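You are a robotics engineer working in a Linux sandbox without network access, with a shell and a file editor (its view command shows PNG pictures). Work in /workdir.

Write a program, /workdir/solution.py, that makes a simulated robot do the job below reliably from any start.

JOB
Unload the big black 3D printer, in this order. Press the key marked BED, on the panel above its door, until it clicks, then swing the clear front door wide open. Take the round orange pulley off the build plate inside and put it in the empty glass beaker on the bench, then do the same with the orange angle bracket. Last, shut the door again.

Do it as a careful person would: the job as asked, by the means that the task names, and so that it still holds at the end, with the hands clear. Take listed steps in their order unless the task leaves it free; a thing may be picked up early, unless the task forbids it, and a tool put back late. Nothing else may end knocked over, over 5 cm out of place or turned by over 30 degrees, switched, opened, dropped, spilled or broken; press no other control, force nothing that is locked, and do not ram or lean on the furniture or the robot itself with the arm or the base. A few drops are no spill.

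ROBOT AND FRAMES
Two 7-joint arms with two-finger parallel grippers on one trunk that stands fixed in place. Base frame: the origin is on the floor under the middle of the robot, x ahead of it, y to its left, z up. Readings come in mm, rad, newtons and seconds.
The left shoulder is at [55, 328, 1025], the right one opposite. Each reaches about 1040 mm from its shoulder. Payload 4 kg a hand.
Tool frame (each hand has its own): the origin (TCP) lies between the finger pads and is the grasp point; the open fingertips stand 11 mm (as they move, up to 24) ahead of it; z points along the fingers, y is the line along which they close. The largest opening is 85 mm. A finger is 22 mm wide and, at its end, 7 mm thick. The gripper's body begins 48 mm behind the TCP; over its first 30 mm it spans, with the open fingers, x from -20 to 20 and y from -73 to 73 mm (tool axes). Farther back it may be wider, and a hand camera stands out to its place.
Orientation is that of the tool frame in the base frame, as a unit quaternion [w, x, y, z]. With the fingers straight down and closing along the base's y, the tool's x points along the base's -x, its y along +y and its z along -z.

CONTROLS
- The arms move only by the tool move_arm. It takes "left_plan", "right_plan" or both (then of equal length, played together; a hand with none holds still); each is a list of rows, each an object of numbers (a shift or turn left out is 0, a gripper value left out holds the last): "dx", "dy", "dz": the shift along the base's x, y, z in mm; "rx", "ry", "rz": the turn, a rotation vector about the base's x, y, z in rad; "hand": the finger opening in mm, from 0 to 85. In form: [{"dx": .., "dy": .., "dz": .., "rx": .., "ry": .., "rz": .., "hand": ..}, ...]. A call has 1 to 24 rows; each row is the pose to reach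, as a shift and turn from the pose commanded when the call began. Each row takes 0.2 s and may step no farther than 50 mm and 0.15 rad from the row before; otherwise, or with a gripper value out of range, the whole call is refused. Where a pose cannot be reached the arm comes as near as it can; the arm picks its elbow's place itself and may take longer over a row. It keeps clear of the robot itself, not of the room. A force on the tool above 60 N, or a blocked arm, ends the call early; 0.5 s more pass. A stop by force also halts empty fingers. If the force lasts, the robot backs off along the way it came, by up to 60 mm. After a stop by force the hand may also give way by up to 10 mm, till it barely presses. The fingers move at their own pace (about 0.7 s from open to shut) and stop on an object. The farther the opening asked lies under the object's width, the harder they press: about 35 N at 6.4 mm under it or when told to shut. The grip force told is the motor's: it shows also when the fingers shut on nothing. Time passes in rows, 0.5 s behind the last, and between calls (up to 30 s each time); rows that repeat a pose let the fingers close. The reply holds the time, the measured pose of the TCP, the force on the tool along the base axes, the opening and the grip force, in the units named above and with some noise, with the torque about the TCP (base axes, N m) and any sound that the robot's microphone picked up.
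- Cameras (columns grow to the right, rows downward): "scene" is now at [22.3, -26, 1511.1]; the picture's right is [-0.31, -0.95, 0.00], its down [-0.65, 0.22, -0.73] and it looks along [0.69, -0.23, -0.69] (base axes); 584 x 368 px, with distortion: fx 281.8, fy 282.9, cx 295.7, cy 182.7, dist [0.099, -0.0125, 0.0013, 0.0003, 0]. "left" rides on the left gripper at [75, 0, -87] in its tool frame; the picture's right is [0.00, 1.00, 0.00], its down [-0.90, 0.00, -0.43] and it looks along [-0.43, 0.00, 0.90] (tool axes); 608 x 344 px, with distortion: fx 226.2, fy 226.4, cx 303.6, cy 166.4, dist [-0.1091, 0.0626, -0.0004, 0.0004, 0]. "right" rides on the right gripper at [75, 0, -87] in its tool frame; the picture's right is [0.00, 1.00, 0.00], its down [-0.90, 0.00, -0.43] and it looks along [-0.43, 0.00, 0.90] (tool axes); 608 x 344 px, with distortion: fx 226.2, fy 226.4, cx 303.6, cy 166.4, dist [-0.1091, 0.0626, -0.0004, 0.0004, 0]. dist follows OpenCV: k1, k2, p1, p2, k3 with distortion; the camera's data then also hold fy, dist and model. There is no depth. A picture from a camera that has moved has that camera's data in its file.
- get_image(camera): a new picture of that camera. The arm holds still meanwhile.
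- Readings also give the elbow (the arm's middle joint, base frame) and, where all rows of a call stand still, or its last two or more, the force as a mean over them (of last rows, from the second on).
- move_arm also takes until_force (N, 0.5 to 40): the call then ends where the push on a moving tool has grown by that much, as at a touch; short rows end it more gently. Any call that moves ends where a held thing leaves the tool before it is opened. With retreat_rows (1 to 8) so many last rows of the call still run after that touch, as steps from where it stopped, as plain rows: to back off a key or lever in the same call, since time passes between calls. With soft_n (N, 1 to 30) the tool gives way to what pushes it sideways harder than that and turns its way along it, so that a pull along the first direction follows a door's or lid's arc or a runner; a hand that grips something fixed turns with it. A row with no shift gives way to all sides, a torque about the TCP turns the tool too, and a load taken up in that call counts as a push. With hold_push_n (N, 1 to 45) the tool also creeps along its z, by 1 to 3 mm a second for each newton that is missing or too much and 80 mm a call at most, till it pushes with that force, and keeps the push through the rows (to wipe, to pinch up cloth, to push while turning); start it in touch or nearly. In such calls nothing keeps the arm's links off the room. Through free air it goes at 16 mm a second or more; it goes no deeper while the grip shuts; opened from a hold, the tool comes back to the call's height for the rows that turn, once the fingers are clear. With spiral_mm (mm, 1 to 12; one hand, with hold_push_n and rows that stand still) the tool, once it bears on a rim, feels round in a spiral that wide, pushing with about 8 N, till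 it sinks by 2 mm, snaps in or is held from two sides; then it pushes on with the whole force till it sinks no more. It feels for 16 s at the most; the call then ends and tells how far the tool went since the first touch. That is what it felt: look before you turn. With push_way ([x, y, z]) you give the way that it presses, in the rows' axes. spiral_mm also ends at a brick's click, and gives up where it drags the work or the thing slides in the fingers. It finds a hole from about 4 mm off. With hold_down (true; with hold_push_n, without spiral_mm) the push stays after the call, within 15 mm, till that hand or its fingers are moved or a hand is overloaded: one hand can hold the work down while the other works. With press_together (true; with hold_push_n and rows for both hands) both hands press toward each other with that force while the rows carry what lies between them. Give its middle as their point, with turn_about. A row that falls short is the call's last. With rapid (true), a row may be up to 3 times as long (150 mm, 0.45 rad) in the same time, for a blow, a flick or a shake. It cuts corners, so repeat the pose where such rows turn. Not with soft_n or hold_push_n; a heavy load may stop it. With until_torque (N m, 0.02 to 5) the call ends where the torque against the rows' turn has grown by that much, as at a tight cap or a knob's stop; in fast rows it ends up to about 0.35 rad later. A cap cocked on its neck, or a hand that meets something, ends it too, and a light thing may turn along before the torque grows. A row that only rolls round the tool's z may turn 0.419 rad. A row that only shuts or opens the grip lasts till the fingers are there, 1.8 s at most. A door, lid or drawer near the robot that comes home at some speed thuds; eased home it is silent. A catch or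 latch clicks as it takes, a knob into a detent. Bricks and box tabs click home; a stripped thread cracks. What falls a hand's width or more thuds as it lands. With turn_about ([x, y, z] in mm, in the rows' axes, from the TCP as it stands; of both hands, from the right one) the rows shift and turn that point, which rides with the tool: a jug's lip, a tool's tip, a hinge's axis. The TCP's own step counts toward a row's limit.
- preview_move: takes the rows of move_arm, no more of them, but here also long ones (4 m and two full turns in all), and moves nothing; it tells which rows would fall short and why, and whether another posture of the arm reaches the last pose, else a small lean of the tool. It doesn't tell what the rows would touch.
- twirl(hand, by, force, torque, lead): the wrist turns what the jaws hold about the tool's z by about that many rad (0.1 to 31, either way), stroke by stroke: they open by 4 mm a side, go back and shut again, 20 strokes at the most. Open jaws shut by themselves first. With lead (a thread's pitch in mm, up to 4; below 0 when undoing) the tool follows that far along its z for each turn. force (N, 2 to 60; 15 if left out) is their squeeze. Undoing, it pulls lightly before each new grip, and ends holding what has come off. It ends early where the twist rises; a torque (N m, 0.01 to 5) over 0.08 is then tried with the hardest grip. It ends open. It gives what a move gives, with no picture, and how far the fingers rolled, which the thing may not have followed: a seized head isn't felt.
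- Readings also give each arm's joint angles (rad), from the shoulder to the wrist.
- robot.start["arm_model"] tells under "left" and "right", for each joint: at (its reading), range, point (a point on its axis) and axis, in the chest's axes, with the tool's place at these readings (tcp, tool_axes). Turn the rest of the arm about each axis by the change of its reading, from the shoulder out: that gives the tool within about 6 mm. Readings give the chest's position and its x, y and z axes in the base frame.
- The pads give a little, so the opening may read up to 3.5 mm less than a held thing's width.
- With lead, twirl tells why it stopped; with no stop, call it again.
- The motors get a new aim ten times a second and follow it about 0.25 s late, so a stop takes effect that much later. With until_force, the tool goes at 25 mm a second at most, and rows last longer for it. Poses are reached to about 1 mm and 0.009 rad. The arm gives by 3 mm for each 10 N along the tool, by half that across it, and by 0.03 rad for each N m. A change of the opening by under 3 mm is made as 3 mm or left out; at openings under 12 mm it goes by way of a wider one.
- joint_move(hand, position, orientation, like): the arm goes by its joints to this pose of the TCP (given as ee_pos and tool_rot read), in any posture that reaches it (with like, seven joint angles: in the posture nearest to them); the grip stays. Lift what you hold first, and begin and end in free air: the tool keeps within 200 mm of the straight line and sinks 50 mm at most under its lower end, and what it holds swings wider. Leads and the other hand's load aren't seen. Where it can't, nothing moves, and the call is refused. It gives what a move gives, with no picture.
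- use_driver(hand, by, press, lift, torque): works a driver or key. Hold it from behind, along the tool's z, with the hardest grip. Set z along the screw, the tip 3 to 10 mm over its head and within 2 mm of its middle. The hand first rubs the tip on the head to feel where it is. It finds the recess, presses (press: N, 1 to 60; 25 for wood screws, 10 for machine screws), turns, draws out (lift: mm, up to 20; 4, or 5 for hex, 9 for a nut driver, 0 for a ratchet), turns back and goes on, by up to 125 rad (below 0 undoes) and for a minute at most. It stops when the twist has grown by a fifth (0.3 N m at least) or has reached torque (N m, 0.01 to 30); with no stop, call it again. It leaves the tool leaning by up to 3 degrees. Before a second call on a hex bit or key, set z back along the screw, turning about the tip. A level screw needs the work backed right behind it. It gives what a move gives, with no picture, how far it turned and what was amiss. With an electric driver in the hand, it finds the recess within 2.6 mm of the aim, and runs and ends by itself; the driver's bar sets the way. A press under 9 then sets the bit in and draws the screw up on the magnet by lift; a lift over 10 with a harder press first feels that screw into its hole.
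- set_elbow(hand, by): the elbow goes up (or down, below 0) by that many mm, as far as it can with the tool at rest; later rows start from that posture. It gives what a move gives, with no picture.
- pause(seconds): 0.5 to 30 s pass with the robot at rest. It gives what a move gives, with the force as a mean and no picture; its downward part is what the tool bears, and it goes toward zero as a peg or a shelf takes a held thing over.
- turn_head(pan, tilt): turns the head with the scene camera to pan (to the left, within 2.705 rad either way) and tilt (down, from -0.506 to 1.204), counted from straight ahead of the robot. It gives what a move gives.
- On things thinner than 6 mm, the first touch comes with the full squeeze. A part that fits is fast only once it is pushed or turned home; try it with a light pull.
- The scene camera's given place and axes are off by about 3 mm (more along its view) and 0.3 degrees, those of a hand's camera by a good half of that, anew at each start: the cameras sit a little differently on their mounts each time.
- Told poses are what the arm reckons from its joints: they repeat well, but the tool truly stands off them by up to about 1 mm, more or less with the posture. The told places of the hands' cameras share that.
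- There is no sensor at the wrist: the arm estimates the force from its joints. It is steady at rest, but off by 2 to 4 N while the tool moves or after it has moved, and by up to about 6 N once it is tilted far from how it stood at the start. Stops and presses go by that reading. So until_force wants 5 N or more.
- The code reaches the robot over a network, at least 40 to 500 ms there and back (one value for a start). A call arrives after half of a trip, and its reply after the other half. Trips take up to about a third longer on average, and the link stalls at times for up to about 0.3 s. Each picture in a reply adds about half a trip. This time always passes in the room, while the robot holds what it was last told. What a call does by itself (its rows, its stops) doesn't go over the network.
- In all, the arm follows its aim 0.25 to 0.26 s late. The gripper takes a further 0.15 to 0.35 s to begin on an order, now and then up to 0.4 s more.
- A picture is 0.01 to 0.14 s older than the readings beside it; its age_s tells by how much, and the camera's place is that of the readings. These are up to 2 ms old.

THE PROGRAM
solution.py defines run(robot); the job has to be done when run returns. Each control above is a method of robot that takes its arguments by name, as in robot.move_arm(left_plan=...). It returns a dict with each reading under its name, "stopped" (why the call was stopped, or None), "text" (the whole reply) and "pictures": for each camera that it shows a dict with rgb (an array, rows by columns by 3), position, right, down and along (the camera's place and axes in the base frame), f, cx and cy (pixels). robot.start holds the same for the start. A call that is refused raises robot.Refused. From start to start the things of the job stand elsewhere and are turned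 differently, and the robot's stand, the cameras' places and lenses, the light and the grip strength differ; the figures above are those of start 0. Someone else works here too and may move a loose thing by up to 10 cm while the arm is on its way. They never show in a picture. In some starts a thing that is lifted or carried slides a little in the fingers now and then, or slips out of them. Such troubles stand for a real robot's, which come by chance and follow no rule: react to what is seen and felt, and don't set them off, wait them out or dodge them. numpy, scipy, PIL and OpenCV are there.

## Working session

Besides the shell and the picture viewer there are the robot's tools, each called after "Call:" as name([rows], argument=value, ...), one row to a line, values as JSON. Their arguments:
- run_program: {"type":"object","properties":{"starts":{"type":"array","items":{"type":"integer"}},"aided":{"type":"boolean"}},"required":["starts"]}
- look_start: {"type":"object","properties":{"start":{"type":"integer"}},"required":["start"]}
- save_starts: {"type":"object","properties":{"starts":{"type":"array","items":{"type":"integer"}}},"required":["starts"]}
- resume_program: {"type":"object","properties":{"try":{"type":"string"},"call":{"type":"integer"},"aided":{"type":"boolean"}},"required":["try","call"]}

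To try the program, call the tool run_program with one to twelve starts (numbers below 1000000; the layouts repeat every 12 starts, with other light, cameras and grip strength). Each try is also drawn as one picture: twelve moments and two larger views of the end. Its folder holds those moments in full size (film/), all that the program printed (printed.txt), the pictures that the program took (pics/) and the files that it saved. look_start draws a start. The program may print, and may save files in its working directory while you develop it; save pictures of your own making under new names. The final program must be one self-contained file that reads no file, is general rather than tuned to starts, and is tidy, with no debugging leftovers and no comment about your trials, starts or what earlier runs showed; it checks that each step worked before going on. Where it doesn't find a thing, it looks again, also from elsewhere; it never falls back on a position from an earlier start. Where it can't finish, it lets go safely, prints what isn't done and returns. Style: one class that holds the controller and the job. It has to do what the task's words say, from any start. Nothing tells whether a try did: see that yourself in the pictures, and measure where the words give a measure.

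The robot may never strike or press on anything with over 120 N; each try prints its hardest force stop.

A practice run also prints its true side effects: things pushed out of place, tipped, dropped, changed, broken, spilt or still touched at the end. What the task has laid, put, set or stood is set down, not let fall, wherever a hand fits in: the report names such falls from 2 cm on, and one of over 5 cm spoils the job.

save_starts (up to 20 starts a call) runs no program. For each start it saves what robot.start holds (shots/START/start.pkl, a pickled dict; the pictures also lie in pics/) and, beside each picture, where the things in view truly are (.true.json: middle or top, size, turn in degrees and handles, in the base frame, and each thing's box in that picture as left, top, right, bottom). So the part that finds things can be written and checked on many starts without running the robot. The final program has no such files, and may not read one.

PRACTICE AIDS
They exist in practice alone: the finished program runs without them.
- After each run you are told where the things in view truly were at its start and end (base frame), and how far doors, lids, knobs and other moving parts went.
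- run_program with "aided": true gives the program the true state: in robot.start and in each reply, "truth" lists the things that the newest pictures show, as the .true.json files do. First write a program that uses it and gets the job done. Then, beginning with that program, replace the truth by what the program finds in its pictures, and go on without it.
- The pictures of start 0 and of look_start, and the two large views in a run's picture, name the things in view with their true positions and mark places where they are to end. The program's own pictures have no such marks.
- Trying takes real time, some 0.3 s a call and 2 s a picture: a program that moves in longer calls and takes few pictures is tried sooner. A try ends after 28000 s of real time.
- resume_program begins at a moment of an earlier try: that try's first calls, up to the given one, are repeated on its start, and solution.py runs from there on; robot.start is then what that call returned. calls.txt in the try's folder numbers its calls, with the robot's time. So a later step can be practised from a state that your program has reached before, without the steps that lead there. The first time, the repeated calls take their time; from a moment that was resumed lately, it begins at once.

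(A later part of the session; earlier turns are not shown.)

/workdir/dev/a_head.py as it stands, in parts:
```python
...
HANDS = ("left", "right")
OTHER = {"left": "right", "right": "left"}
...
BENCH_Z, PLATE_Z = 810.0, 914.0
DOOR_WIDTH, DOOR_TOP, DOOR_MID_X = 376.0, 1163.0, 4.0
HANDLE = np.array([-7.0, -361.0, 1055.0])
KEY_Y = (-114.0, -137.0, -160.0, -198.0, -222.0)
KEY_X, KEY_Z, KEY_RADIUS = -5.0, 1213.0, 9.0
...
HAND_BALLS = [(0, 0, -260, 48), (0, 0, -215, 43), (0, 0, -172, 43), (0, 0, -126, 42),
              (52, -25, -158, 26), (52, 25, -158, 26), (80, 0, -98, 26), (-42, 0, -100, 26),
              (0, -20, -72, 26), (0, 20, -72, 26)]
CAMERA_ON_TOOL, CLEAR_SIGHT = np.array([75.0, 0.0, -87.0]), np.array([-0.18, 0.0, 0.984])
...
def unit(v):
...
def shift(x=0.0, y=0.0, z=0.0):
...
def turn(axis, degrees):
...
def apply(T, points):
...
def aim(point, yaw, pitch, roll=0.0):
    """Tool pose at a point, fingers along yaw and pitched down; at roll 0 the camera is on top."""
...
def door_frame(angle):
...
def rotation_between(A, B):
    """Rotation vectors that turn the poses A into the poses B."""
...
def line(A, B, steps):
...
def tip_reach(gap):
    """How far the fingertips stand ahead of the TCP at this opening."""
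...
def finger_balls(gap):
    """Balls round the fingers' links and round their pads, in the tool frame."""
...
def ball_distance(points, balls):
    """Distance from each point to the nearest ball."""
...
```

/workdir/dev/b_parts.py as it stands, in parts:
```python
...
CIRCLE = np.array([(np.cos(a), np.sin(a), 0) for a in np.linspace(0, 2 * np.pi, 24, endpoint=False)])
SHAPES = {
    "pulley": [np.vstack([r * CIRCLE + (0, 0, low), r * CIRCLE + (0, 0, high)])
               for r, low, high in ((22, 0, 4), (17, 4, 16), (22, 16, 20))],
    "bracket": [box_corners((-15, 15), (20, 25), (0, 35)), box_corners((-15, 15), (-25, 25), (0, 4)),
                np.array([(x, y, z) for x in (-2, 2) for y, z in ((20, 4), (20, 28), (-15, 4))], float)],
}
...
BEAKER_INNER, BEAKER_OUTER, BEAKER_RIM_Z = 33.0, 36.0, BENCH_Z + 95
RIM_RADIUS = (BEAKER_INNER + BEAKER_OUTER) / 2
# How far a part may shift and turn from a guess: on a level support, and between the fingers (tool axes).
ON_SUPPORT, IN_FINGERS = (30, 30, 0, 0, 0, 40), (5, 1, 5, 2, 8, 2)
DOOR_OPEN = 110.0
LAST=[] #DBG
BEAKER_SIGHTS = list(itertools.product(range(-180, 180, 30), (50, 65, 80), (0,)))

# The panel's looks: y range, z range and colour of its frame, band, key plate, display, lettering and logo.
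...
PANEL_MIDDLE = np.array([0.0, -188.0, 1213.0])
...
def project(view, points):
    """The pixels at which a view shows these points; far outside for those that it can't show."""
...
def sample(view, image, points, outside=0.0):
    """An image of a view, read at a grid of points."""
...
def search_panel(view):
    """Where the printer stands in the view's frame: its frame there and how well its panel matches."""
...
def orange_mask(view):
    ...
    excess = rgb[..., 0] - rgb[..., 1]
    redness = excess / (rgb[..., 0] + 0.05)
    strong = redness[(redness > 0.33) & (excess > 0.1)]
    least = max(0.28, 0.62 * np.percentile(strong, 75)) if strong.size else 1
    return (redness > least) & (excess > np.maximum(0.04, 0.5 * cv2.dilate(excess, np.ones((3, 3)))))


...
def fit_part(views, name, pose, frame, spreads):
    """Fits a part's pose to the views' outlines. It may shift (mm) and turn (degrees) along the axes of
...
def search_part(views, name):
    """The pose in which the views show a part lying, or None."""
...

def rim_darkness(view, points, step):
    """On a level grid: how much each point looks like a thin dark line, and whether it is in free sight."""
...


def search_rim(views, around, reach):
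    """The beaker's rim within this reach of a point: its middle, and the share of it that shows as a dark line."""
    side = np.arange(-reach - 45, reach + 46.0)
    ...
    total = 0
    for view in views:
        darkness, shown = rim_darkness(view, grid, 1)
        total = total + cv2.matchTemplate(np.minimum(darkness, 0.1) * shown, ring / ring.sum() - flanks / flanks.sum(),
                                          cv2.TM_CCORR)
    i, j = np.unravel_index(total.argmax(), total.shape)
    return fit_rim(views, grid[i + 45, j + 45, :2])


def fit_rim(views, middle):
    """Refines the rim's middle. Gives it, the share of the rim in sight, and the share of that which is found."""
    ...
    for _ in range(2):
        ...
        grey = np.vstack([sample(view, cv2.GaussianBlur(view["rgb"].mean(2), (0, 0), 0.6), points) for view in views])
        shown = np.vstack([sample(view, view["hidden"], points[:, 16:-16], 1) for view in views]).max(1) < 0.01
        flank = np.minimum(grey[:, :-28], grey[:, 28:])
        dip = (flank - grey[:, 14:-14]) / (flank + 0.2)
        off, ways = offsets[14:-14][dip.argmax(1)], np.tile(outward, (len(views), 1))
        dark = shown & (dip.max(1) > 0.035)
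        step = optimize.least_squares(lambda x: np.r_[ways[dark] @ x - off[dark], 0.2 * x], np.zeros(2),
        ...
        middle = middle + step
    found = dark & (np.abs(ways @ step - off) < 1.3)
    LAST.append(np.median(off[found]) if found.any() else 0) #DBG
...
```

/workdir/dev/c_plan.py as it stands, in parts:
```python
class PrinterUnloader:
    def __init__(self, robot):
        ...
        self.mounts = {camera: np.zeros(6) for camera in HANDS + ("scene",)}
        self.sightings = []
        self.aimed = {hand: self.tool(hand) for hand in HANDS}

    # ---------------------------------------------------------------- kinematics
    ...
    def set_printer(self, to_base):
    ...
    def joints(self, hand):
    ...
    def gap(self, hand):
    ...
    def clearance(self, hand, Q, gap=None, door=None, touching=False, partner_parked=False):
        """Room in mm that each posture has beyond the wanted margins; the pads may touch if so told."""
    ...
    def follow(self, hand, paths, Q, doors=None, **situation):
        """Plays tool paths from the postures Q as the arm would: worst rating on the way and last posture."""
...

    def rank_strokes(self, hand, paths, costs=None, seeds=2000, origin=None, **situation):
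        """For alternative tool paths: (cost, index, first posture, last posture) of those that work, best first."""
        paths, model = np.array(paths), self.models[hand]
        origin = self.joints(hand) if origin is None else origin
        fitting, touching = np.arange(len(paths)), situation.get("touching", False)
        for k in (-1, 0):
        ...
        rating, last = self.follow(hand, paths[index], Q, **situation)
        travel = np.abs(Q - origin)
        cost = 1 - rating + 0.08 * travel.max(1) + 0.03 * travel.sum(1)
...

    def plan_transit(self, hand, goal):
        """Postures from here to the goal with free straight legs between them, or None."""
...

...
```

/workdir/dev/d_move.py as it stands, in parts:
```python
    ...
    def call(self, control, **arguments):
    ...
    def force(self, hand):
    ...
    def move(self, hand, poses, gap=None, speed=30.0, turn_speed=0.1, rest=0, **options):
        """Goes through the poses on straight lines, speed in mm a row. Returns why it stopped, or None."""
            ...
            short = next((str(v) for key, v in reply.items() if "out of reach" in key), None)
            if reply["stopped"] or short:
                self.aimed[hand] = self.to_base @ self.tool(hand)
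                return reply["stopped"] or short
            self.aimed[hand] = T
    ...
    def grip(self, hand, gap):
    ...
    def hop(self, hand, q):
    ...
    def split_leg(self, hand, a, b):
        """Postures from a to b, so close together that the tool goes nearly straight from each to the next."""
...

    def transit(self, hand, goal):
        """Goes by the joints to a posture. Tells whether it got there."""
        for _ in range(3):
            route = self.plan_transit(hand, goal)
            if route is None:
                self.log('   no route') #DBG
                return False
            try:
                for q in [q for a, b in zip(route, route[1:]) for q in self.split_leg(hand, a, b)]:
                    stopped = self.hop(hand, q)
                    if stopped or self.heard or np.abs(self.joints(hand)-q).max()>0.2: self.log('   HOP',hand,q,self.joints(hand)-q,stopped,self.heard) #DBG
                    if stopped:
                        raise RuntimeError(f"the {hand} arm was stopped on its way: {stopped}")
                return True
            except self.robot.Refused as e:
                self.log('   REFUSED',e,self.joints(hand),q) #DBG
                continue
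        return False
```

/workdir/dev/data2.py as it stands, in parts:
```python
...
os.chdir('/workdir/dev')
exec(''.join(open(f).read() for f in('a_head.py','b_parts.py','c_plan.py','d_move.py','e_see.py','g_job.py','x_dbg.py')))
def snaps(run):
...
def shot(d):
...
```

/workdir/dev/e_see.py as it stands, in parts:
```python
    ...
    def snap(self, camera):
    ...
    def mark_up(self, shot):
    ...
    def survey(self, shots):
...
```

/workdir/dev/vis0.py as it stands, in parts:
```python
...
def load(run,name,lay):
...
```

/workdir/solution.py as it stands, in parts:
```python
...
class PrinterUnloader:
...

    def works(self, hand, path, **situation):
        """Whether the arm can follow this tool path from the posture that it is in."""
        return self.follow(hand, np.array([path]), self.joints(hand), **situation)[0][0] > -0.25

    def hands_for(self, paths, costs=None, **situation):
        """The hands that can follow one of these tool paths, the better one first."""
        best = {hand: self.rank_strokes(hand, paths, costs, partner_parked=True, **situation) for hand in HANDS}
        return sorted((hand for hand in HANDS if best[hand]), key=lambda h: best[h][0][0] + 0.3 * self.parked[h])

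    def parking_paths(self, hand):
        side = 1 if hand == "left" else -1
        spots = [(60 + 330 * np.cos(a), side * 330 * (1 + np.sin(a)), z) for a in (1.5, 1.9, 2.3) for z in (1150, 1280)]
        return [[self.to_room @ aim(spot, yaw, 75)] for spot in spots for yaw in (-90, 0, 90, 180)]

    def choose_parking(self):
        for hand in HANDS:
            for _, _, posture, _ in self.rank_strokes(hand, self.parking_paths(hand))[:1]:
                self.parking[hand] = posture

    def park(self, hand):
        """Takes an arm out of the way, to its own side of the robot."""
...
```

View /workdir/pics/m.png

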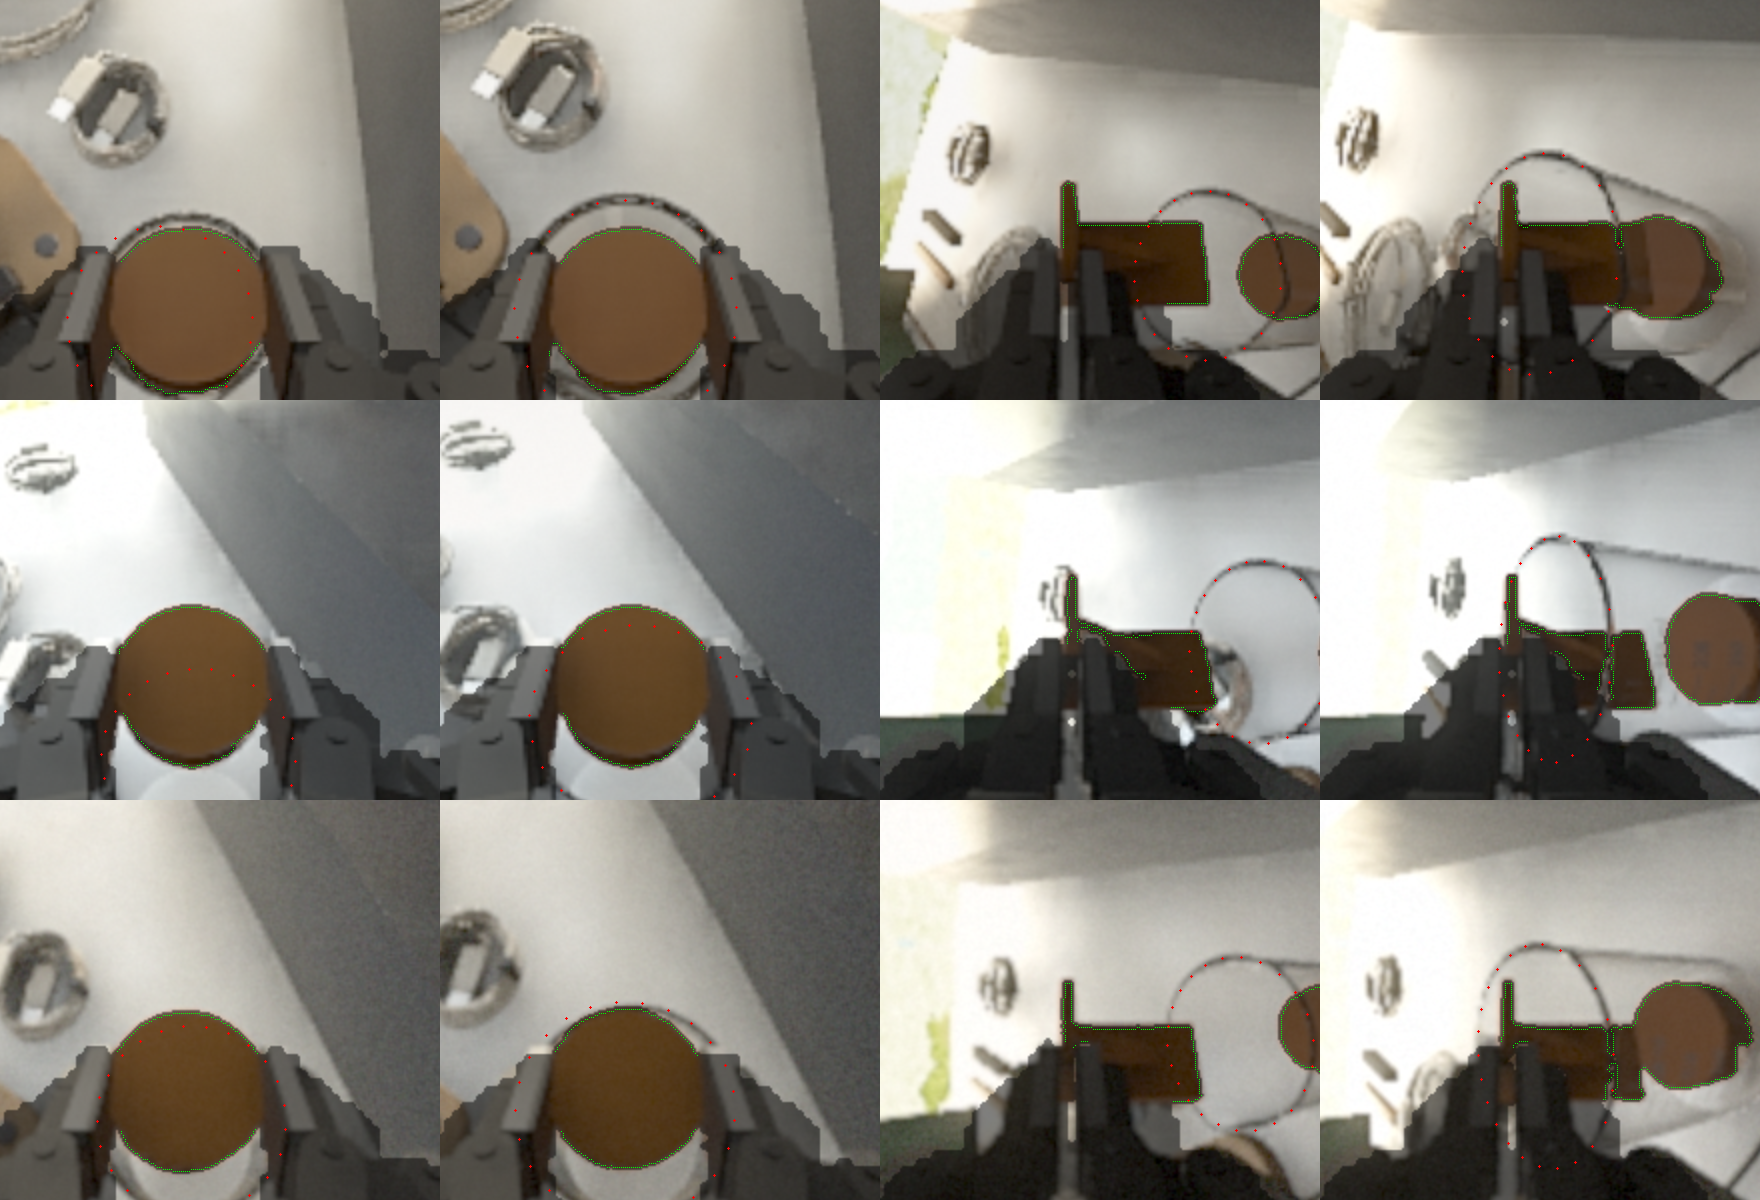

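```bash
cd /workdir/dev; python - <<'EOF'
s=open('b_parts.py').read()
s=s.replace("redness = excess / (rgb[..., 0] + 0.05)","redness = excess / (rgb[..., 0] + 0.03)").replace("(redness > 0.33) & (excess > 0.1)]","(redness > 0.35) & (excess > 0.06)]").replace("least = max(0.28, 0.62","least = max(0.29, 0.62").replace("np.maximum(0.04, 0.5","np.maximum(0.03, 0.5")
s=s.replace('''        flank = np.minimum(grey[:, :-28], grey[:, 28:])
''','''        grey = ndimage.uniform_filter1d(grey, 7)
        flank = np.minimum(grey[:, :-28], grey[:, 28:])
''').replace("dip.max(1) > 0.035","dip.max(1) > 0.02").replace("ways @ step - off) < 1.3","ways @ step - off) < 1.5")
s=s.replace('''        shown = np.vstack([sample(view, view["hidden"], points[:, 16:-16], 1) for view in views]).max(1) < 0.01
''','''        shown = np.vstack([in_free_sight(view, points[:, 16:-16]) for view in views]).all(1)
''')
a=s.index('def rim_darkness'); b=s.index('def search_rim')
s=s[:a]+'''def in_free_sight(view, points):
    """Which points of a grid are in the picture and hidden neither by the robot nor by a part."""
    return sample(view, view["hidden"] | view["orange"], points, 1) < 0.01


'''+s[b:]
s=s.replace('''        darkness, shown = rim_darkness(view, grid, 1)
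        total = total + cv2.matchTemplate(np.minimum(darkness, 0.1) * shown, ring / ring.sum() - flanks / flanks.sum(),
                                          cv2.TM_CCORR)
''','''        grey = cv2.GaussianBlur(sample(view, view["rgb"].mean(2), grid), (0, 0), 0.7)
        closed = cv2.morphologyEx(grey, cv2.MORPH_CLOSE, cv2.getStructuringElement(cv2.MORPH_ELLIPSE, (7, 7)))
        lines = np.minimum((closed - grey) / (closed + 0.2), 0.1) * in_free_sight(view, grid)
        total = total + cv2.matchTemplate(lines, ring / ring.sum() - flanks / flanks.sum(), cv2.TM_CCORR)
''').replace('''"""The beaker's rim within this reach of a point: its middle, and the share of it that shows as a dark line."""''','''"""Looks for the beaker's rim, a thin dark ring, within this reach of a point. Gives what fit_rim gives."""''')
s=s.rstrip('\n')+'''


def orange_in_beaker(view, beaker):
    """Mask of the orange pixels that lie within the beaker's silhouette."""
    ends = np.vstack([BEAKER_OUTER * CIRCLE + (*beaker, z) for z in (BENCH_Z, BEAKER_RIM_Z)])
    inside = np.zeros(view["orange"].shape, np.uint8)
    cv2.fillConvexPoly(inside, cv2.convexHull(project(view, ends).astype(np.int32)), 1)
    return view["orange"] & (inside > 0)


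def pinches(name, part):
    """Where the fingers can close across a lying part: a point, the line of closing (part's frame), the width."""
    if name == "pulley":
        flat = abs(part[2, 2]) > 0.9
        return [((0, 0, 10), CIRCLE[:12], 44) if flat else ((0, 0, 10), [(0, 0, 1)], 20)]
    if abs(part[2, 0]) > 0.9:
        return [((0, 0, 2), [(0, 1, 0)], 50), ((0, 22.5, 17.5), [(0, 0, 1)], 35)]
    return [((0, 20, 4), [(1, 0, 0)], 30)]


def grasps(name, part, pitch):
    """Ways to take a lying part with the fingers so pitched: the width, and tool poses that hold it alike."""
    sin, cos = np.sin(np.radians(pitch)), np.cos(np.radians(pitch))
    support, ways = apply(part, np.vstack(SHAPES[name]))[:, 2].min(), []
    if name == "bracket" and part[2, 2] > 0.9:
        by_wall = aim((-3.5 - 11 * sin, 0, 31 - 11 * cos), 0, pitch)
        ways += [(5, [part @ shift(y=22.5) @ turn("z", yaw) @ by_wall]) for yaw in (0, 180)]
    for point, lines, width in pinches(name, part):
        x, y, z = apply(part, point)
        across = np.array(lines) @ part[:3, :3].T
        sides = [[shift(x, y, max(z - 8, support + 4)) @ turn("z", yaw + side) @ aim((11 * sin, 0, 11 * cos), 0, pitch)
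                  for yaw in np.degrees(np.arctan2(across[:, 1], across[:, 0]))] for side in (-90, 90)]
        ways += [(width, tips) for tips in ([sides[0] + sides[1]] if name == "pulley" else sides)]
    return [(width, [tip @ shift(z=-tip_reach(width)) for tip in tips]) for width, tips in ways]


def release_pose(points, gap, pitch, roll):
    """The tool pose, from the middle of the beaker's rim, that has the held points as deep in it as the hand
    allows. With it that depth and the part's play to the glass."""
    pads = [(x, s * (gap / 2 + 3.7), tip_reach(gap) - back, 4)
            for s in (-1, 1) for x in (-8, 0, 8) for back in range(3, 40, 7)]
    balls, T = np.array(HAND_BALLS + finger_balls(gap)[0] + pads, float), aim((0, 0, 0), 0, pitch, roll)
    held, centres = apply(T, points), apply(T, balls[:, :3])
    middle, radius = cv2.minEnclosingCircle(held[:, :2].astype(np.float32))
    off_wall, reach = np.abs(np.linalg.norm(centres[:, :2] - middle, axis=1) - RIM_RADIUS), balls[:, 3] + 6
    over_rim = np.sqrt(np.maximum(reach ** 2 - off_wall ** 2, 0)) - centres[:, 2]
    height = over_rim[off_wall < reach].max(initial=-held[:, 2].min() - GREATEST_DEPTH)
    return shift(-middle[0], -middle[1], height) @ T, -height - held[:, 2].min(), BEAKER_INNER - radius


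'''
s=s.replace("DOOR_OPEN = 110.0","DOOR_OPEN, GREATEST_DEPTH = 110.0, 46.0").replace("BEAKER_SIGHTS = list(itertools.product(range(-180, 180, 30), (50, 65, 80), (0,)))\n",'''
# Attitudes of the tool (yaw, pitch, roll) from which a hand's camera looks at things.
PANEL_SIGHTS = list(itertools.product((-25, 0, 25), (10, 25, 40), (0, 180)))
PLATE_SIGHTS = list(itertools.product((-25, 0, 25), (15, 25, 35), (0,)))
SIGHTS_FROM_ABOVE = list(itertools.product(range(-180, 180, 30), (50, 65, 80), (0,)))
''')
open('b_parts.py','w').write(s)

s=open('d_move.py').read()
a=s.index('    def transit(')
s=s[:a]+'''    def transit(self, hand, goal):
        """Goes by the joints to a posture, and plans anew where the arm strays. Tells whether it got there."""
        for _ in range(4):
            route = self.plan_transit(hand, goal)
            if route is None:
                self.log('   no route') #DBG
                return False
            steps = route[:1] + [q for a, b in zip(route, route[1:]) for q in self.split_leg(hand, a, b)]
            for planned, q in zip(steps, steps[1:]):
                room, planned_room = (self.clearance(hand, np.linspace(start, q, 12)).min()
                                      for start in (self.joints(hand), planned))
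                if room < min(planned_room - 3, 5):
                    self.log('   STRAYED',hand,room,planned_room) #DBG
                    break
                try:
                    if self.hop(hand, q):
                        self.show(hand,'   HOP STOPPED '+self.heard) #DBG
                        return False
                    if self.heard or np.abs(self.joints(hand)-q).max()>0.3: self.log('   HOP',hand,q,self.joints(hand)-q,self.heard) #DBG
                except self.robot.Refused:
                    self.log('   REFUSED',hand,self.joints(hand),q) #DBG
                    break
            else:
                return True
        return False

    def begin(self, hand, paths, costs=None, seeds=2500, **situation):
        """Goes to the beginning of the best of these tool paths that works. Gives its index, or None."""
        tried = []
        for _, index, first, _ in self.rank_strokes(hand, paths, costs, seeds, **situation):
            if any(np.abs(first - other).max() < 0.35 for other in tried):
                continue
            if self.transit(hand, first) and self.works(hand, paths[index], **situation):
                return index
            self.log('   BEGIN failed',hand,index,np.abs(self.joints(hand)-first).max()) #DBG
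            tried.append(first)
            if len(tried) == 6 or self.lost_load(hand):
                break
        self.log('   NO STROKE',hand,len(tried)) #DBG
        return None

    def lost_load(self, hand):
        """Whether the part that this hand carried has just left it."""
        lost = self.load[hand] is not None and self.grip(hand, 0) < 2
        if lost:
            self.load[hand] = None
            self.log('   LOST LOAD',hand,self.tool(hand)[:3,3]) #DBG
        return lost

    def park(self, hand):
        """Takes an arm out of the way, to its own side of the robot."""
        if not self.parked[hand] and self.begin(hand, self.parking_paths(hand)) is None:
            raise RuntimeError(f"the {hand} arm finds no way back")
        self.parked[hand], self.parking[hand] = True, self.joints(hand)

    def take_turn(self, hand):
        self.park(OTHER[hand])
        self.parked[hand] = False

'''
s=s.replace('''            if reply["stopped"] or short:
''','''            if reply["stopped"] or short:
                if not options: self.show(hand,'   MOVE STOPPED %s %s'%(short,self.heard)) #DBG
''')
open('d_move.py','w').write(s)

s=open('c_plan.py').read()
s=s.replace("seeds=2000, origin=None, **situation","seeds=2000, **situation").replace("        origin = self.joints(hand) if origin is None else origin\n","").replace("np.abs(Q - origin)","np.abs(Q - self.joints(hand))")
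s=s.replace('''    def plan_transit(self''','''    def works(self, hand, path, **situation):
        """Whether the arm can follow this tool path from the posture that it is in."""
        return self.follow(hand, np.array([path]), self.joints(hand), **situation)[0][0] > -0.25

    def hands_for(self, paths, costs=None, **situation):
        """The hands that can follow one of these tool paths, the better one first."""
        best = {hand: self.rank_strokes(hand, paths, costs, partner_parked=True, **situation) for hand in HANDS}
        return sorted((hand for hand in HANDS if best[hand]), key=lambda h: best[h][0][0] + 0.3 * self.parked[h])

    def parking_paths(self, hand):
        side = 1 if hand == "left" else -1
        spots = [(60 + 330 * np.cos(a), side * 330 * (1 + np.sin(a)), z) for a in (1.5, 1.9, 2.3) for z in (1150, 1280)]
        return [[self.to_room @ aim(spot, yaw, 75)] for spot in spots for yaw in (-90, 0, 90, 180)]

    def choose_parking(self):
        for hand in HANDS:
            for _, _, posture, _ in self.rank_strokes(hand, self.parking_paths(hand))[:1]:
                self.parking[hand] = posture

    def plan_transit(self''')
s=s.replace("        self.sightings = []\n","        self.sightings = []\n        self.way_back = None\n")
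open('c_plan.py','w').write(s)

s=open('e_see.py').read()
s+='''
    def look(self, camera):
        return self.mark_up(self.snap(camera))

    def look_at(self, hand, target, attitudes, stations):
        """Views of a point from one of these attitudes, one from each station (distance, angle aside).
        With no hand given, the handier one looks. No views if none gets there."""
        tours = [[aim(target, *attitude) @ turn("x", aside) @ shift(*-(CAMERA_ON_TOOL + distance * CLEAR_SIGHT))
                  for distance, aside in stations] for attitude in attitudes]
        paths = [sum((line(a, b, 3) for a, b in zip(tour, tour[1:])), tour[:1]) for tour in tours]
        costs = [abs(roll) / 400 for _, _, roll in attitudes]
        for hand in [hand] if hand else self.hands_for(paths, costs):
            self.take_turn(hand)
            index = self.begin(hand, paths, costs)
            if index is not None:
                return [self.look(hand) for pose in tours[index] if not self.move(hand, [pose])]
        return []

    def find_printer(self):
        """Finds the printer by its panel: with the head as it is, then turned, then with the hands raised."""
        for raised in (False, True):
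            for hand in HANDS if raised else ():
                self.move(hand, [shift(-80, 0, 200) @ self.tool(hand)], until_force=10)
            for pan in (None, 0.0, -0.7, 0.7, -1.4, 1.4):
                if pan is not None:
                    self.call("turn_head", pan=pan, tilt=0.6)
                frame, match = search_panel(self.look("scene"))
                self.log('panel',pan,round(match,2)) #DBG
                if match > 0.8:
                    self.set_printer(frame)
                    self.choose_parking()
                    self.perr() #DBG
                    return
        raise RuntimeError("the printer is not to be seen")

    def calibrate(self, hand):
        """Has this hand's camera survey the panel, unless it has done so."""
        if any(shot["camera"] == hand for shot, _ in self.sightings):
            return
        for stations in ([(230, -15), (200, 0), (230, 15)], [(210, -7), (210, 7)], [(260, 0)]):
            if self.survey(self.look_at(hand, PANEL_MIDDLE, PANEL_SIGHTS, stations)):
                self.log('calibrated',hand,len(stations),self.mounts[hand],self.fitq); self.perr() #DBG
                return
        raise RuntimeError(f"the {hand} camera does not find the panel")

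    def find_beaker(self, hand=None):
        spots = [(130, 170), (200, 150), (90, 250), (300, 170), (130, 400)]
        for spot in spots if self.beaker is None else [self.beaker] + spots:
            views = self.look_at(hand, (*spot, BEAKER_RIM_Z), SIGHTS_FROM_ABOVE, [(260, -4), (260, 4)])
            if views:
                middle, shown, found = search_rim(views, spot, 130)
                self.log('beaker',spot,middle,round(shown,2),round(found,2)) #DBG
                if shown > 0.5 and found > 0.5:
                    self.beaker = middle
                    return
        raise RuntimeError("the beaker is not to be seen")

    def find_part(self, name):
        """The pose in which a part lies, and points of the loose things that are near it."""
        sights = [((170, -188, PLATE_Z), PLATE_SIGHTS, 330), ((190, -188, PLATE_Z), PLATE_SIGHTS, 240),
                  ((40, -188, 865), SIGHTS_FROM_ABOVE, 300), ((110, 150, BENCH_Z), SIGHTS_FROM_ABOVE, 350)]
        for target, attitudes, distance in sights:
            views = self.look_at(None, target, attitudes, [(distance, -4), (distance, 4)])
            parts = {other: search_part(views, other) for other in SHAPES}
            self.log('parts',LAST[-2:],{k:v if v is None else (v[:3,3],v[:3,0],v[:3,2]) for k,v in parts.items()}) #DBG
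            part = parts.pop(name)
            if part is not None and np.linalg.norm(part[:2, 3] - self.beaker) > BEAKER_OUTER:
                near = [apply(pose, np.vstack(SHAPES[other])) for other, pose in parts.items() if pose is not None]
                glass = [BEAKER_OUTER * CIRCLE + (*self.beaker, z) for z in np.linspace(BENCH_Z, BEAKER_RIM_Z, 6)]
                return part, np.vstack(near + glass)
        raise RuntimeError(f"the {name} is not to be seen")

'''
open('e_see.py','w').write(s)
EOF
cp g_job.py g_old.py; cat > g_job.py <<'EOF'
    # ---------------------------------------------------------------- the key

    def press_key(self):
        def path(pitch, roll):
            sin, cos = np.sin(np.radians(pitch)), np.cos(np.radians(pitch))
            lead, rise = tip_reach(0) * cos + 11 * sin, (tip_reach(0) * sin - 11 * cos) * (pitch > 0)
            touch = aim((KEY_X - lead, KEY_Y[2] - 1, KEY_Z + rise), 0, pitch, roll)
            return [shift(x=-d) @ touch for d in (100, 50, 10, -3)]

        attitudes = list(itertools.product((0, 12, 24), (0, 180)))
        paths, costs = [path(*attitude) for attitude in attitudes], [roll / 600 for _, roll in attitudes]
        for hand in self.hands_for(paths, costs, gap=0, touching=True):
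            self.calibrate(hand)
            self.take_turn(hand)
            self.grip(hand, 0)
            index = self.begin(hand, paths, costs, touching=True)
            if index is None:
                continue
            far, _, near, pressed = paths[index]
            for push in (10, 16, 22):
                self.survey([self.snap(hand)])
                self.log('  key survey',self.mounts[hand],self.fitq); self.perr() #DBG
                self.move(hand, [near], speed=20)
                self.move(hand, [shift(x=6) @ pressed], speed=2, until_force=push)
                clicked = "click" in self.heard
                self.show(hand,'key %s %s'%(attitudes[index],self.heard)) #DBG
                self.move(hand, [far], speed=20)
                if clicked or "click" in self.heard:
                    return
            raise RuntimeError("the BED key does not click")
        raise RuntimeError("no arm reaches the BED key")

    # ---------------------------------------------------------------- the door

    @staticmethod
    def door_holds(by_edge):
        """Ways to hold the door, as (kind, tool pose on the shut door)."""
        holds = []
        for pitch, roll in list(itertools.product((0, 15, 30, 40), (0, 180))) + [(50, 180), (60, 180)]:
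            lead = tip_reach(8) * np.cos(np.radians(pitch)) + 11 * np.sin(np.radians(pitch))
            holds.append(("handle", aim((-1 - lead, HANDLE[1], HANDLE[2] + pitch / 3), 0, pitch, roll)))
        if by_edge:
            places = [(360, 35), (360, 55)] + list(itertools.product((345, 290, 230), (55, 72, 90, 110)))
            holds += [("edge", aim((DOOR_MID_X, -radius, DOOR_TOP - 2), 90, pitch, roll))
                      for (radius, pitch), roll in itertools.product(places, (0, 180))]
        return holds

    def door_strokes(self, begin, end):
        """Holds, their tool paths (come, swing, leave) and the situation along these."""
        holds = self.door_holds(min(begin, end) > 20)
        swing = np.linspace(begin, end, int(abs(end - begin) / 6) + 2).tolist()
        angles, backs = [begin] * 2 + swing + [end] * 2, [55, 28] + [0] * len(swing) + [28, 55]
        paths = [[door_frame(angle) @ hold @ shift(z=-back) for angle, back in zip(angles, backs)] for _, hold in holds]
        return holds, paths, {"doors": angles, "gap": 36, "touching": True}

    def plan_swing(self, goal, failed):
        """The cheapest series of (hand, angle) that brings the door to this angle, or None."""
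        stops = [angle for angle in (25, 40, 55, 70) if (angle - self.door) * (goal - angle) > 0]
        best = {self.door: (0.0, [])}
        for end in sorted(stops, key=lambda angle: abs(angle - self.door)) + [goal]:
            for begin in [angle for angle in best if abs(end - angle) >= 20 or end == goal]:
                _, paths, situation = self.door_strokes(begin, end)
                for hand in HANDS:
                    ranked = self.rank_strokes(hand, paths, seeds=1200, partner_parked=True, **situation)
                    if len(ranked) > 2 and (hand, begin, end) not in failed:
                        cost = best[begin][0] + 0.3 + ranked[2][0] ** 2
                        if end not in best or cost < best[end][0]:
                            best[end] = (cost, best[begin][1] + [(hand, end)])
        return best[goal][1] if goal in best else None

    def move_door(self, goal):
        failed = []
        for _ in range(8):
            swings = self.plan_swing(goal, failed)
            self.log(swings) #DBG
            for hand, end in swings or []:
                stroke = (hand, self.door, end)
                if not self.swing_door(hand, end):
                    failed.append(stroke)
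                    break
            if swings is None:
                failed = []
            elif self.door == goal:
                return
        raise RuntimeError("no arm can swing the door on")

    def pinch_door(self, hand, hold):
        """Closes the fingers on the door, going deeper if they miss it. Gives the hold that took, or None."""
        at = door_frame(self.door)
        self.move(hand, [at @ hold @ shift(z=-8)], speed=15)
        for deeper in (0, 8, 16):
            tried = hold @ shift(z=deeper)
            if self.move(hand, [at @ tried], speed=3, until_force=7):
                tried = np.linalg.inv(at) @ self.tool(hand) @ shift(z=-3)
                self.show(hand,'  TOUCHED DOOR') #DBG
                self.move(hand, [at @ tried], speed=3)
            unloaded = self.force(hand)
            if 2 < self.grip(hand, 0) < 13:
                self.show(hand,'pinched') #DBG
                return tried, unloaded
            self.show(hand,'  MISSED DOOR') #DBG
            self.grip(hand, 36)
        return None, None

    def swing_door(self, hand, end):
        """Swings the door to this angle with one hold and lets go of it. Tells whether it got there."""
        self.take_turn(hand)
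        self.grip(hand, 36)
        holds, paths, situation = self.door_strokes(self.door, end)
        index = self.begin(hand, paths, seeds=4000, **situation)
        if index is None:
            return False
        kind = holds[index][0]
        self.log('  door',hand,kind,index,self.door,end) #DBG
        hold, unloaded = self.pinch_door(hand, holds[index][1])
        if hold is None:
            raise RuntimeError("the fingers miss the door")
        if kind == "edge":
            self.grip(hand, 14)
        stopped = None
        for stop in np.linspace(self.door, end, int(abs(end - self.door) / 20) + 2)[1:]:
            aside = (self.force(hand) - unloaded) @ door_frame(self.door)[:3, 1]
            if kind == "handle" and abs(aside) > 6:
                self.log('   ease',self.door,aside) #DBG
                hold = shift(y=np.clip(aside / SIDE_STIFFNESS, -3, 3)) @ hold
            angles = np.linspace(self.door, stop, int(abs(stop - self.door) / 2.5) + 2)[1:]
            stopped = self.move(hand, [door_frame(angle) @ hold for angle in angles])
            if self.heard or np.linalg.norm(self.force(hand))>10: self.show(hand,'%.0f %s'%(stop,self.heard)) #DBG
            if stopped:
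                swung = self.tool(hand) @ np.linalg.inv(hold)
                self.door = float(np.degrees(np.arctan2(swung[0, 1], swung[0, 0])))
                break
            self.door = float(stop)
        held = 2 < self.grip(hand, 0) < 13
        home = self.door != 0 or self.move(hand, [shift(x=10) @ hold], speed=2, until_force=8)
        if self.door==0: self.show(hand,'home '+self.heard) #DBG
        self.move(hand, [door_frame(self.door) @ hold], gap=36, rest=3)
        self.move(hand, [door_frame(self.door) @ hold @ shift(z=-55)], speed=15)
        if not held or not home:
            raise RuntimeError("the door has left the fingers" if not held else "the door does not meet its frame")
        return not stopped

    # ---------------------------------------------------------------- the parts

    def pick_paths(self, poses, width, near):
        """For these grasps, the tool paths (come, take, leave) and their costs; none that meets a near point."""
        paths, costs = [], []
        for grasp in poses:
            ahead, sunk = unit(grasp[:3, 2] * (1, 1, 0)), max(PLATE_Z + 15 - grasp[2, 3], 0)
            path = [shift(*(-back * ahead + (0, 0, up) + back / 70 * sunk * grasp[:3, 2] / grasp[2, 2])) @ grasp
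                    for back, up in ((70, 24), (35, 18), (0, 0), (0, 16), (35, 20), (70, 22))]
            balls = np.array(HAND_BALLS + sum(finger_balls(width + 24), []), float)
            room = min(ball_distance(apply(np.linalg.inv(T), near), balls).min() for T in path + line(*path[1:3], 3))
            if room > -4:
                paths.append(path)
                costs.append(max(14 - room, 0) / 8)
        return paths, costs

    def place_paths(self, name, in_hand, width, leans=LEANS, yaws=range(-180, 180, 10)):
        """Ways to bring the held part over the beaker and lower it: attitudes, tool paths and costs."""
        points = apply(in_hand, np.vstack(SHAPES[name]))
        attitudes, paths, costs = [], [], []
        for lean in leans:
            T, depth, play = release_pose(points, width + 8, *lean)
            level = abs((T @ in_hand)[2, 2]) if name == "pulley" else 0
            for yaw in yaws if play > 2.5 and depth > -3 else ():
                rim = shift(*self.beaker, BEAKER_RIM_Z) @ turn("z", yaw)
                attitudes.append(([lean], [yaw]))
                paths.append([rim @ shift(-back, 0, up) @ T for back, up in ((50, depth + 24), (0, depth + 22), (0, 0))])
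                costs.append(-depth / 50 - min(play, 8) / 4 - 2 * level)
                self.info=(lean,yaw,round(depth),round(play,1)) #DBG
        return attitudes, paths, costs

    def choose_grasp(self, name, part, near):
        """What serves best both to take the part and to put it in the beaker: hand, width, paths and costs."""
        options, on_plate = [], part[2, 3] > PLATE_Z - 5
        for pitch in (25, 33, 40) if on_plate else (45, 60, 75, 88):
            for (width, poses), hand in itertools.product(grasps(name, part, pitch), HANDS):
                situation = {"touching": True, "partner_parked": True}
                paths, costs = self.pick_paths(poses, width, near)
                picks = self.rank_strokes(hand, paths, costs, 800, gap=width + 24, **situation)
                if picks:
                    _, ways, way_costs = self.place_paths(name, np.linalg.inv(poses[0]) @ part, width)
                    places = self.rank_strokes(hand, ways, way_costs, gap=width + 8, **situation)
                    if places:
                        options.append((picks[0][0] + places[0][0], hand, width, paths, costs))
                        self.log('  carrier',name,hand,pitch,width,round(picks[0][0],2),round(places[0][0],2),len(places)) #DBG
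        if not options:
            raise RuntimeError(f"no arm reaches both the {name} and the beaker")
        return min(options, key=lambda option: option[0])[1:]

    def pick(self, name):
        """Takes a part and lifts it out. Gives the hand, the width gripped and the part's pose in the tool's
        frame, or None if the part has moved away or is not held."""
        part, near = self.find_part(name)
        hand, width, paths, costs = self.choose_grasp(name, part, near)
        self.calibrate(hand)
        self.take_turn(hand)
        self.grip(hand, width + 24)
        index = self.begin(hand, paths, costs, touching=True)
        if index is None:
            return None
        path = np.array(paths[index])
        round_from_above = name == "pulley" and abs(part[2, 2]) > 0.9
        for k in range(3):
            stopped = self.move(hand, [path[k]], speed=10, until_force=12)
            seen, match = fit_part([self.look(hand)], name, part, np.eye(4), SLIDING if round_from_above else ON_SUPPORT)
            self.log('  approach',k,round(match,2),(seen-part)[:2,3],np.degrees(rotation_between(part,seen)[2]).round(1),stopped,self.terr(name,seen)) #DBG
            if stopped or match < 0.7 or np.linalg.norm((seen - part)[:3, 3]) > (18, 10, 6)[k]:
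                self.move(hand, path[k::-1], speed=10)
                return None
            path, part = seen @ np.linalg.inv(part) @ path, seen
        self.move(hand, [path[2]], speed=10)
        if abs(self.grip(hand, 0) - width) < min(5, width / 2):
            self.show(hand,'gripped') #DBG
            in_hand = np.linalg.inv(path[2]) @ part
            self.carry(name, hand, in_hand)
            self.way_back = path[:3]
            stopped = self.move(hand, path[3:], speed=10)
            if not self.lost_load(hand) and not stopped:
                in_hand = self.held_pose(name, hand, self.look(hand), in_hand)
                return hand, width, in_hand
        self.show(hand,'  NOT HELD') #DBG
        if self.load[hand] is not None:
            self.move(hand, path[2:3], speed=5, until_force=6)
            self.load[hand] = None
        self.grip(hand, width + 24)
        self.move(hand, path[1::-1], speed=10)
        return None

    def carry(self, name, hand, in_hand):
        points = apply(in_hand, np.vstack(SHAPES[name]))
        middle = (points.min(0) + points.max(0)) / 2
        self.load[hand] = (*middle, np.linalg.norm(points - middle, axis=1).max())

    def held_pose(self, name, hand, view, in_hand):
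        """The held part's pose in the tool's frame as this view shows it, starting from the last one known."""
        tool, best = self.tool(hand), (0.75, in_hand)
        for swing in (0, -20, 20, -45, 45):
            pads = shift(z=10)
            guess = tool @ pads @ turn("y", swing) @ np.linalg.inv(pads) @ in_hand
            pose, match = fit_part([view], name, guess, tool, IN_FINGERS)
            best = max(best, (match - abs(swing) / 1000, np.linalg.inv(tool) @ pose), key=lambda item: item[0])
            if best[0] > 0.9:
                break
        self.log('  in hand',round(best[0],2),(best[1]-in_hand)[:3,3],np.degrees(rotation_between(in_hand,best[1])).round(1),self.gap(hand),self.terr(name,tool@best[1])) #DBG
        self.carry(name, hand, best[1])
        return best[1]

    def follow_beaker(self, view):
        """Checks in a view that the beaker is still there and refines its place. False if it is gone."""
        middle, shown, found = fit_rim([view], self.beaker)
        self.log('  rim',middle-self.beaker,round(shown,2),round(found,2),self.berr(middle)) #DBG
        if shown > 0.3 and found > 0.5:
            self.beaker = middle
        return shown < 0.15 or found > 0.4

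    def place(self, name, hand, width, in_hand):
        """Lowers the held part into the beaker and lets it go. Tells whether it is seen in there afterwards."""
        for _ in range(5):
            attitudes, paths, costs = self.place_paths(name, in_hand, width)
            index = self.begin(hand, paths, costs, gap=width + 8, touching=True)
            if self.load[hand] is None or self.lost_load(hand):
                return False
            if index is None:
                continue
            path, views, there = paths[index], [], True
            for k in range(3):
                stopped = self.move(hand, [path[k]], speed=4 if k == 2 else 10, until_force=7)
                if self.lost_load(hand):
                    break
                views.append(self.look(hand))
                there = self.follow_beaker(views[k])
                if k == 2 or not there:
                    break
                in_hand = self.held_pose(name, hand, views[k], in_hand)
                fresh = self.place_paths(name, in_hand, width, *attitudes[index])[1]
                self.log('  place',k,self.info,len(fresh)) #DBG
                if stopped or not fresh or not self.works(hand, fresh[0][k + 1:], gap=width + 8, touching=True):
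                    break
                path = fresh[0]
            if k == 2 and there and self.load[hand] is not None:
                self.show(hand,'lowered') #DBG
                if not stopped or self.tool(hand)[2, 3] < path[1][2, 3] - 27:
                    self.grip(hand, width + 8)
                    self.load[hand] = None
            if self.load[hand] is None:
                return self.landed(hand, path[:k], views)
            self.move(hand, path[k::-1], speed=10)
            if not there:
                self.log('  BEAKER GONE') #DBG
                self.find_beaker(hand)
        raise RuntimeError(f"the {name} can't be lowered into the beaker")

    def landed(self, hand, poses, earlier_views):
        """Draws back through these poses, and tells whether the beaker then shows more orange than it did."""
        gained = 0
        for pose, earlier in list(zip(poses, earlier_views))[::-1]:
            self.move(hand, [pose], speed=10)
            view = self.look(hand)
            gained = max(gained, (orange_in_beaker(view, self.beaker) & ~earlier["orange"]).sum())
            self.log('  gained',(orange_in_beaker(view, self.beaker) & ~earlier["orange"]).sum(),self.heard) #DBG
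        self.tell(hand) #DBG
        return gained > 60

    def unload(self, name):
        if self.beaker is None:
            self.find_beaker()
        for _ in range(7):
            held = self.pick(name)
            if held and self.place(name, *held):
                return
        raise RuntimeError(f"the {name} keeps getting away")

    # ---------------------------------------------------------------- the job

    def let_go(self):
        """Sets a held part back where it was taken, opens the fingers and draws the hands clear."""
        for hand in HANDS:
            if self.load[hand] is not None:
                if self.begin(hand, [self.way_back], touching=True) is None:
                    print(f"The {hand} hand keeps its part, as it can't set it down.")
                    continue
                self.move(hand, self.way_back, speed=5, until_force=6)
                self.load[hand] = None
            if self.parked[hand] or not self.sightings:
                continue
            self.grip(hand, min(max(self.gap(hand) + 20, 36), 85))
            self.move(hand, [self.tool(hand) @ shift(z=-50)], until_force=10)

    def work(self):
        steps = [("find the printer", self.find_printer),
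                 ("press the BED key", self.press_key),
                 ("open the door", lambda: self.move_door(DOOR_OPEN)),
                 ("put the pulley in the beaker", lambda: self.unload("pulley")),
                 ("put the bracket in the beaker", lambda: self.unload("bracket")),
                 ("shut the door", lambda: self.move_door(0.0)),
                 ("draw the arms back", lambda: [self.park(hand) for hand in HANDS])]
        for k, (_, step) in enumerate(steps):
            try:
                step()
            except (RuntimeError, self.robot.Refused) as trouble:
                print(f"Stopped, since {trouble}. Not done: {', '.join(what for what, _ in steps[k:])}.")
                self.let_go()
                return
EOF
python - <<'EOF'
s=open('/workdir/dev/b_parts.py').read()
s=s.replace('''# How far a part may shift and turn from a guess: on a level support, and between the fingers (tool axes).
ON_SUPPORT, IN_FINGERS = (30, 30, 0, 0, 0, 40), (5, 1, 5, 2, 8, 2)''','''# How far a part may shift and turn from a guess: on a level support, and between the fingers (tool axes).
ON_SUPPORT, SLIDING, IN_FINGERS = (30, 30, 0, 0, 0, 40), (30, 30, 0, 0, 0, 0), (5, 1, 5, 2, 8, 2)
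SIDE_STIFFNESS = 6.7''').replace("SIGHTS_FROM_ABOVE = list(itertools.product(range(-180, 180, 30), (50, 65, 80), (0,)))\n","SIGHTS_FROM_ABOVE = list(itertools.product(range(-180, 180, 30), (50, 65, 80), (0,)))\n# Pitch and roll of the tool with which a part may be lowered into the beaker.\nLEANS = list(itertools.product(range(20, 91, 10), range(-180, 180, 15)))\n")
open('/workdir/dev/b_parts.py','w').write(s)
s=open('/workdir/dev/c_plan.py').read()
s=s.replace('''        paths, model = np.array(paths), self.models[hand]
        fitting, touching''','''        paths, model = np.array(paths), self.models[hand]
        fitting, touching''')
open('/workdir/dev/c_plan.py','w').write(s)
EOF
cat > x_dbg.py <<'EOF'
    known={}
    def log(self,*a):
        print(f"[{self.state['time']}]",*a,file=LOG,flush=True)
    def show(self,hand,tag=''):
        T=self.tool(hand); s=self.state
        self.log(f"{tag} {hand} P{T[:3,3].round(1)} F{self.force(hand).round(1)} gap {self.gap(hand)} gf {s[hand+'_grip_force']} stop {str(s['stopped'])[:90]}")
    def keep(self,picture,cam):
        import sys,pickle
        o={t['name']:t for t in self.state.get('truth',[])}; self.known.update(o); self.seen=o
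        p=dict(picture); p['rgb']=cv2.imencode('.png',p['rgb'])[1]; f=sys._getframe(2); tag=[]
        while f.f_code.co_name!='run': tag.append(f.f_code.co_name); f=f.f_back
        with open('snaps.pkl','ab') as w: pickle.dump(dict(p=p,cam=cam,tag=tag,known=dict(self.known),seen=list(o),state={k:v for k,v in self.state.items() if k not in('pictures','text','truth')},to_base=self.to_base,door=self.door,load=dict(self.load),mounts=dict(self.mounts),beaker=self.beaker),w)
    def tell(self,cam='scene'):
        if 'truth' not in self.state: return
        self.log('   truth',{n[-8:]:(apply(self.to_room,t['centre']).round(0).tolist(),t.get('now',t.get('tilt'))) for n,t in self.seen.items() if n in('printed pulley','printed bracket','lab beaker')})
    def perr(self):
        D=min((np.linalg.inv(shift(*p)@turn('z',y))@self.to_base for p,y in LAY.values()),key=lambda D:np.abs(D-np.eye(4)).sum())
        self.log('  printer err',(apply(D,PANEL_MIDDLE)-PANEL_MIDDLE)[:2].round(1),round(np.degrees(np.arctan2(D[1,0],D[0,0])),2))
    def terr(self,name,pose):
        t=getattr(self,'seen',{}).get('printed '+name)
        return '' if t is None else 'err %s tilt %s/%.0f'%((apply(pose,(0,0,10 if name=='pulley' else 17.5))-apply(self.to_room,t['centre'])).round(1),t['tilt'],np.degrees(np.arccos(np.clip(pose[2,2],-1,1))))
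    def berr(self,m):
        t=self.known.get('lab beaker')
        return '' if t is None else 'err %s'%(m-apply(self.to_room,t['centre'])[:2]).round(1)
LAY={0:((531,-207),0),1:((731,143),0),2:((681,93),0),3:((631,143),0),4:((631,143),0),5:((681,93),0),6:((522,158),45),7:((581,93),0),8:((631,143),0),9:((486,264),45),10:((486,194),45),11:((416,264),45)}
np.set_printoptions(precision=2,suppress=True,linewidth=170)
LOG=open('log.txt','w')
EOF
cat > mk.sh <<'EOF'
#!/bin/bash
cd /workdir/dev; cat a_head.py b_parts.py c_plan.py d_move.py e_see.py g_job.py x_dbg.py z_run.py > ../solution.py
EOF
./mk.sh; python -m pyflakes ../solution.py 2>&1 | head; python t21.py 2>&1 | sed 's/  */ /g; s/\[[^]]*\]//g' | tail -30
```

```text
python3.13: No module named pyflakes
24  1.00 0.72 r-0.2 |  1.00 0.71 r-0.2 |  1.00 0.78 r-0.2 |  0.87 0.58 r-0.5 | fp 0.26 0.19 0.26
  0.07 0.80 |  0.47 0.74 |  0.58 0.43 |  0.36 0.96 |  0.40 0.83 |  0.44 0.84
25  1.00 0.74 r-0.2 |  1.00 0.69 r0.0 |  1.00 0.76 r-0.2 |  0.83 0.70 r-0.2 | fp 0.13 0.15 0.32
  0.21 0.87 |  0.17 0.92 |  0.49 0.91 |  0.71 0.71 |  0.33 0.96 |  0.82 0.58
26  1.00 0.73 r-0.2 |  1.00 0.74 r-0.2 |  1.00 0.85 r0.0 |  0.90 0.59 r-0.2 | fp 0.17 0.16 0.20
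  0.22 0.94 |  0.24 0.88 |  0.68 0.49 |  0.67 0.65 |  0.43 0.84 |  0.83 0.65
27  1.00 0.80 r0.5 |  1.00 0.76 r0.5 |  1.00 0.83 r0.5 |  0.87 0.62 r-0.2 | fp 0.15 0.24 0.25
  0.24 0.88 |  0.18 0.85 |  0.40 0.72 |  0.62 0.73 |  0.32 0.91 |  0.69 0.60
30  1.00 0.79 r0.0 |  1.00 0.78 r0.2 |  1.00 0.75 r0.2 |  0.82 0.88 r-0.5 | fp 0.14 0.16 0.33
  0.21 1.00 |  0.43 0.77 |  0.75 0.83 |  0.25 0.94 |  0.33 0.79 |  0.38 0.85
31  1.00 0.81 r0.2 |  1.00 0.79 r0.0 |  1.00 0.83 r0.2 |  0.86 0.84 r0.0 | fp 0.16 0.20 0.22
  0.00 0.00 |  0.32 1.00 |  0.69 0.94 |  0.38 0.85 |  0.38 0.67 |  0.42 0.83
33  1.00 0.64 r-0.2 |  1.00 0.65 r-0.2 |  1.00 0.67 r-0.2 |  0.97 0.64 r-0.2 | fp 0.15 0.15 0.36
  0.03 1.00 |  0.49 0.63 |  0.75 0.54 |  0.53 0.79 |  0.42 1.00 |  0.47 0.79
34  1.00 0.80 r0.2 |  1.00 0.92 r0.2 |  1.00 0.67 r0.0 |  0.81 0.74 r-0.2 | fp 0.14 0.18 0.35
  0.35 0.92 |  0.39 0.96 |  0.68 0.61 |  0.35 0.92 |  0.49 0.74 |  0.36 0.92
35  1.00 0.77 r-0.2 |  1.00 0.78 r0.0 |  1.00 0.80 r-0.2 |  0.90 0.83 r-0.5 | fp 0.16 0.23 0.22
  0.42 1.00 |  0.36 1.00 |  0.76 0.89 |  0.51 0.89 |  0.50 0.86 |  0.54 0.82
```

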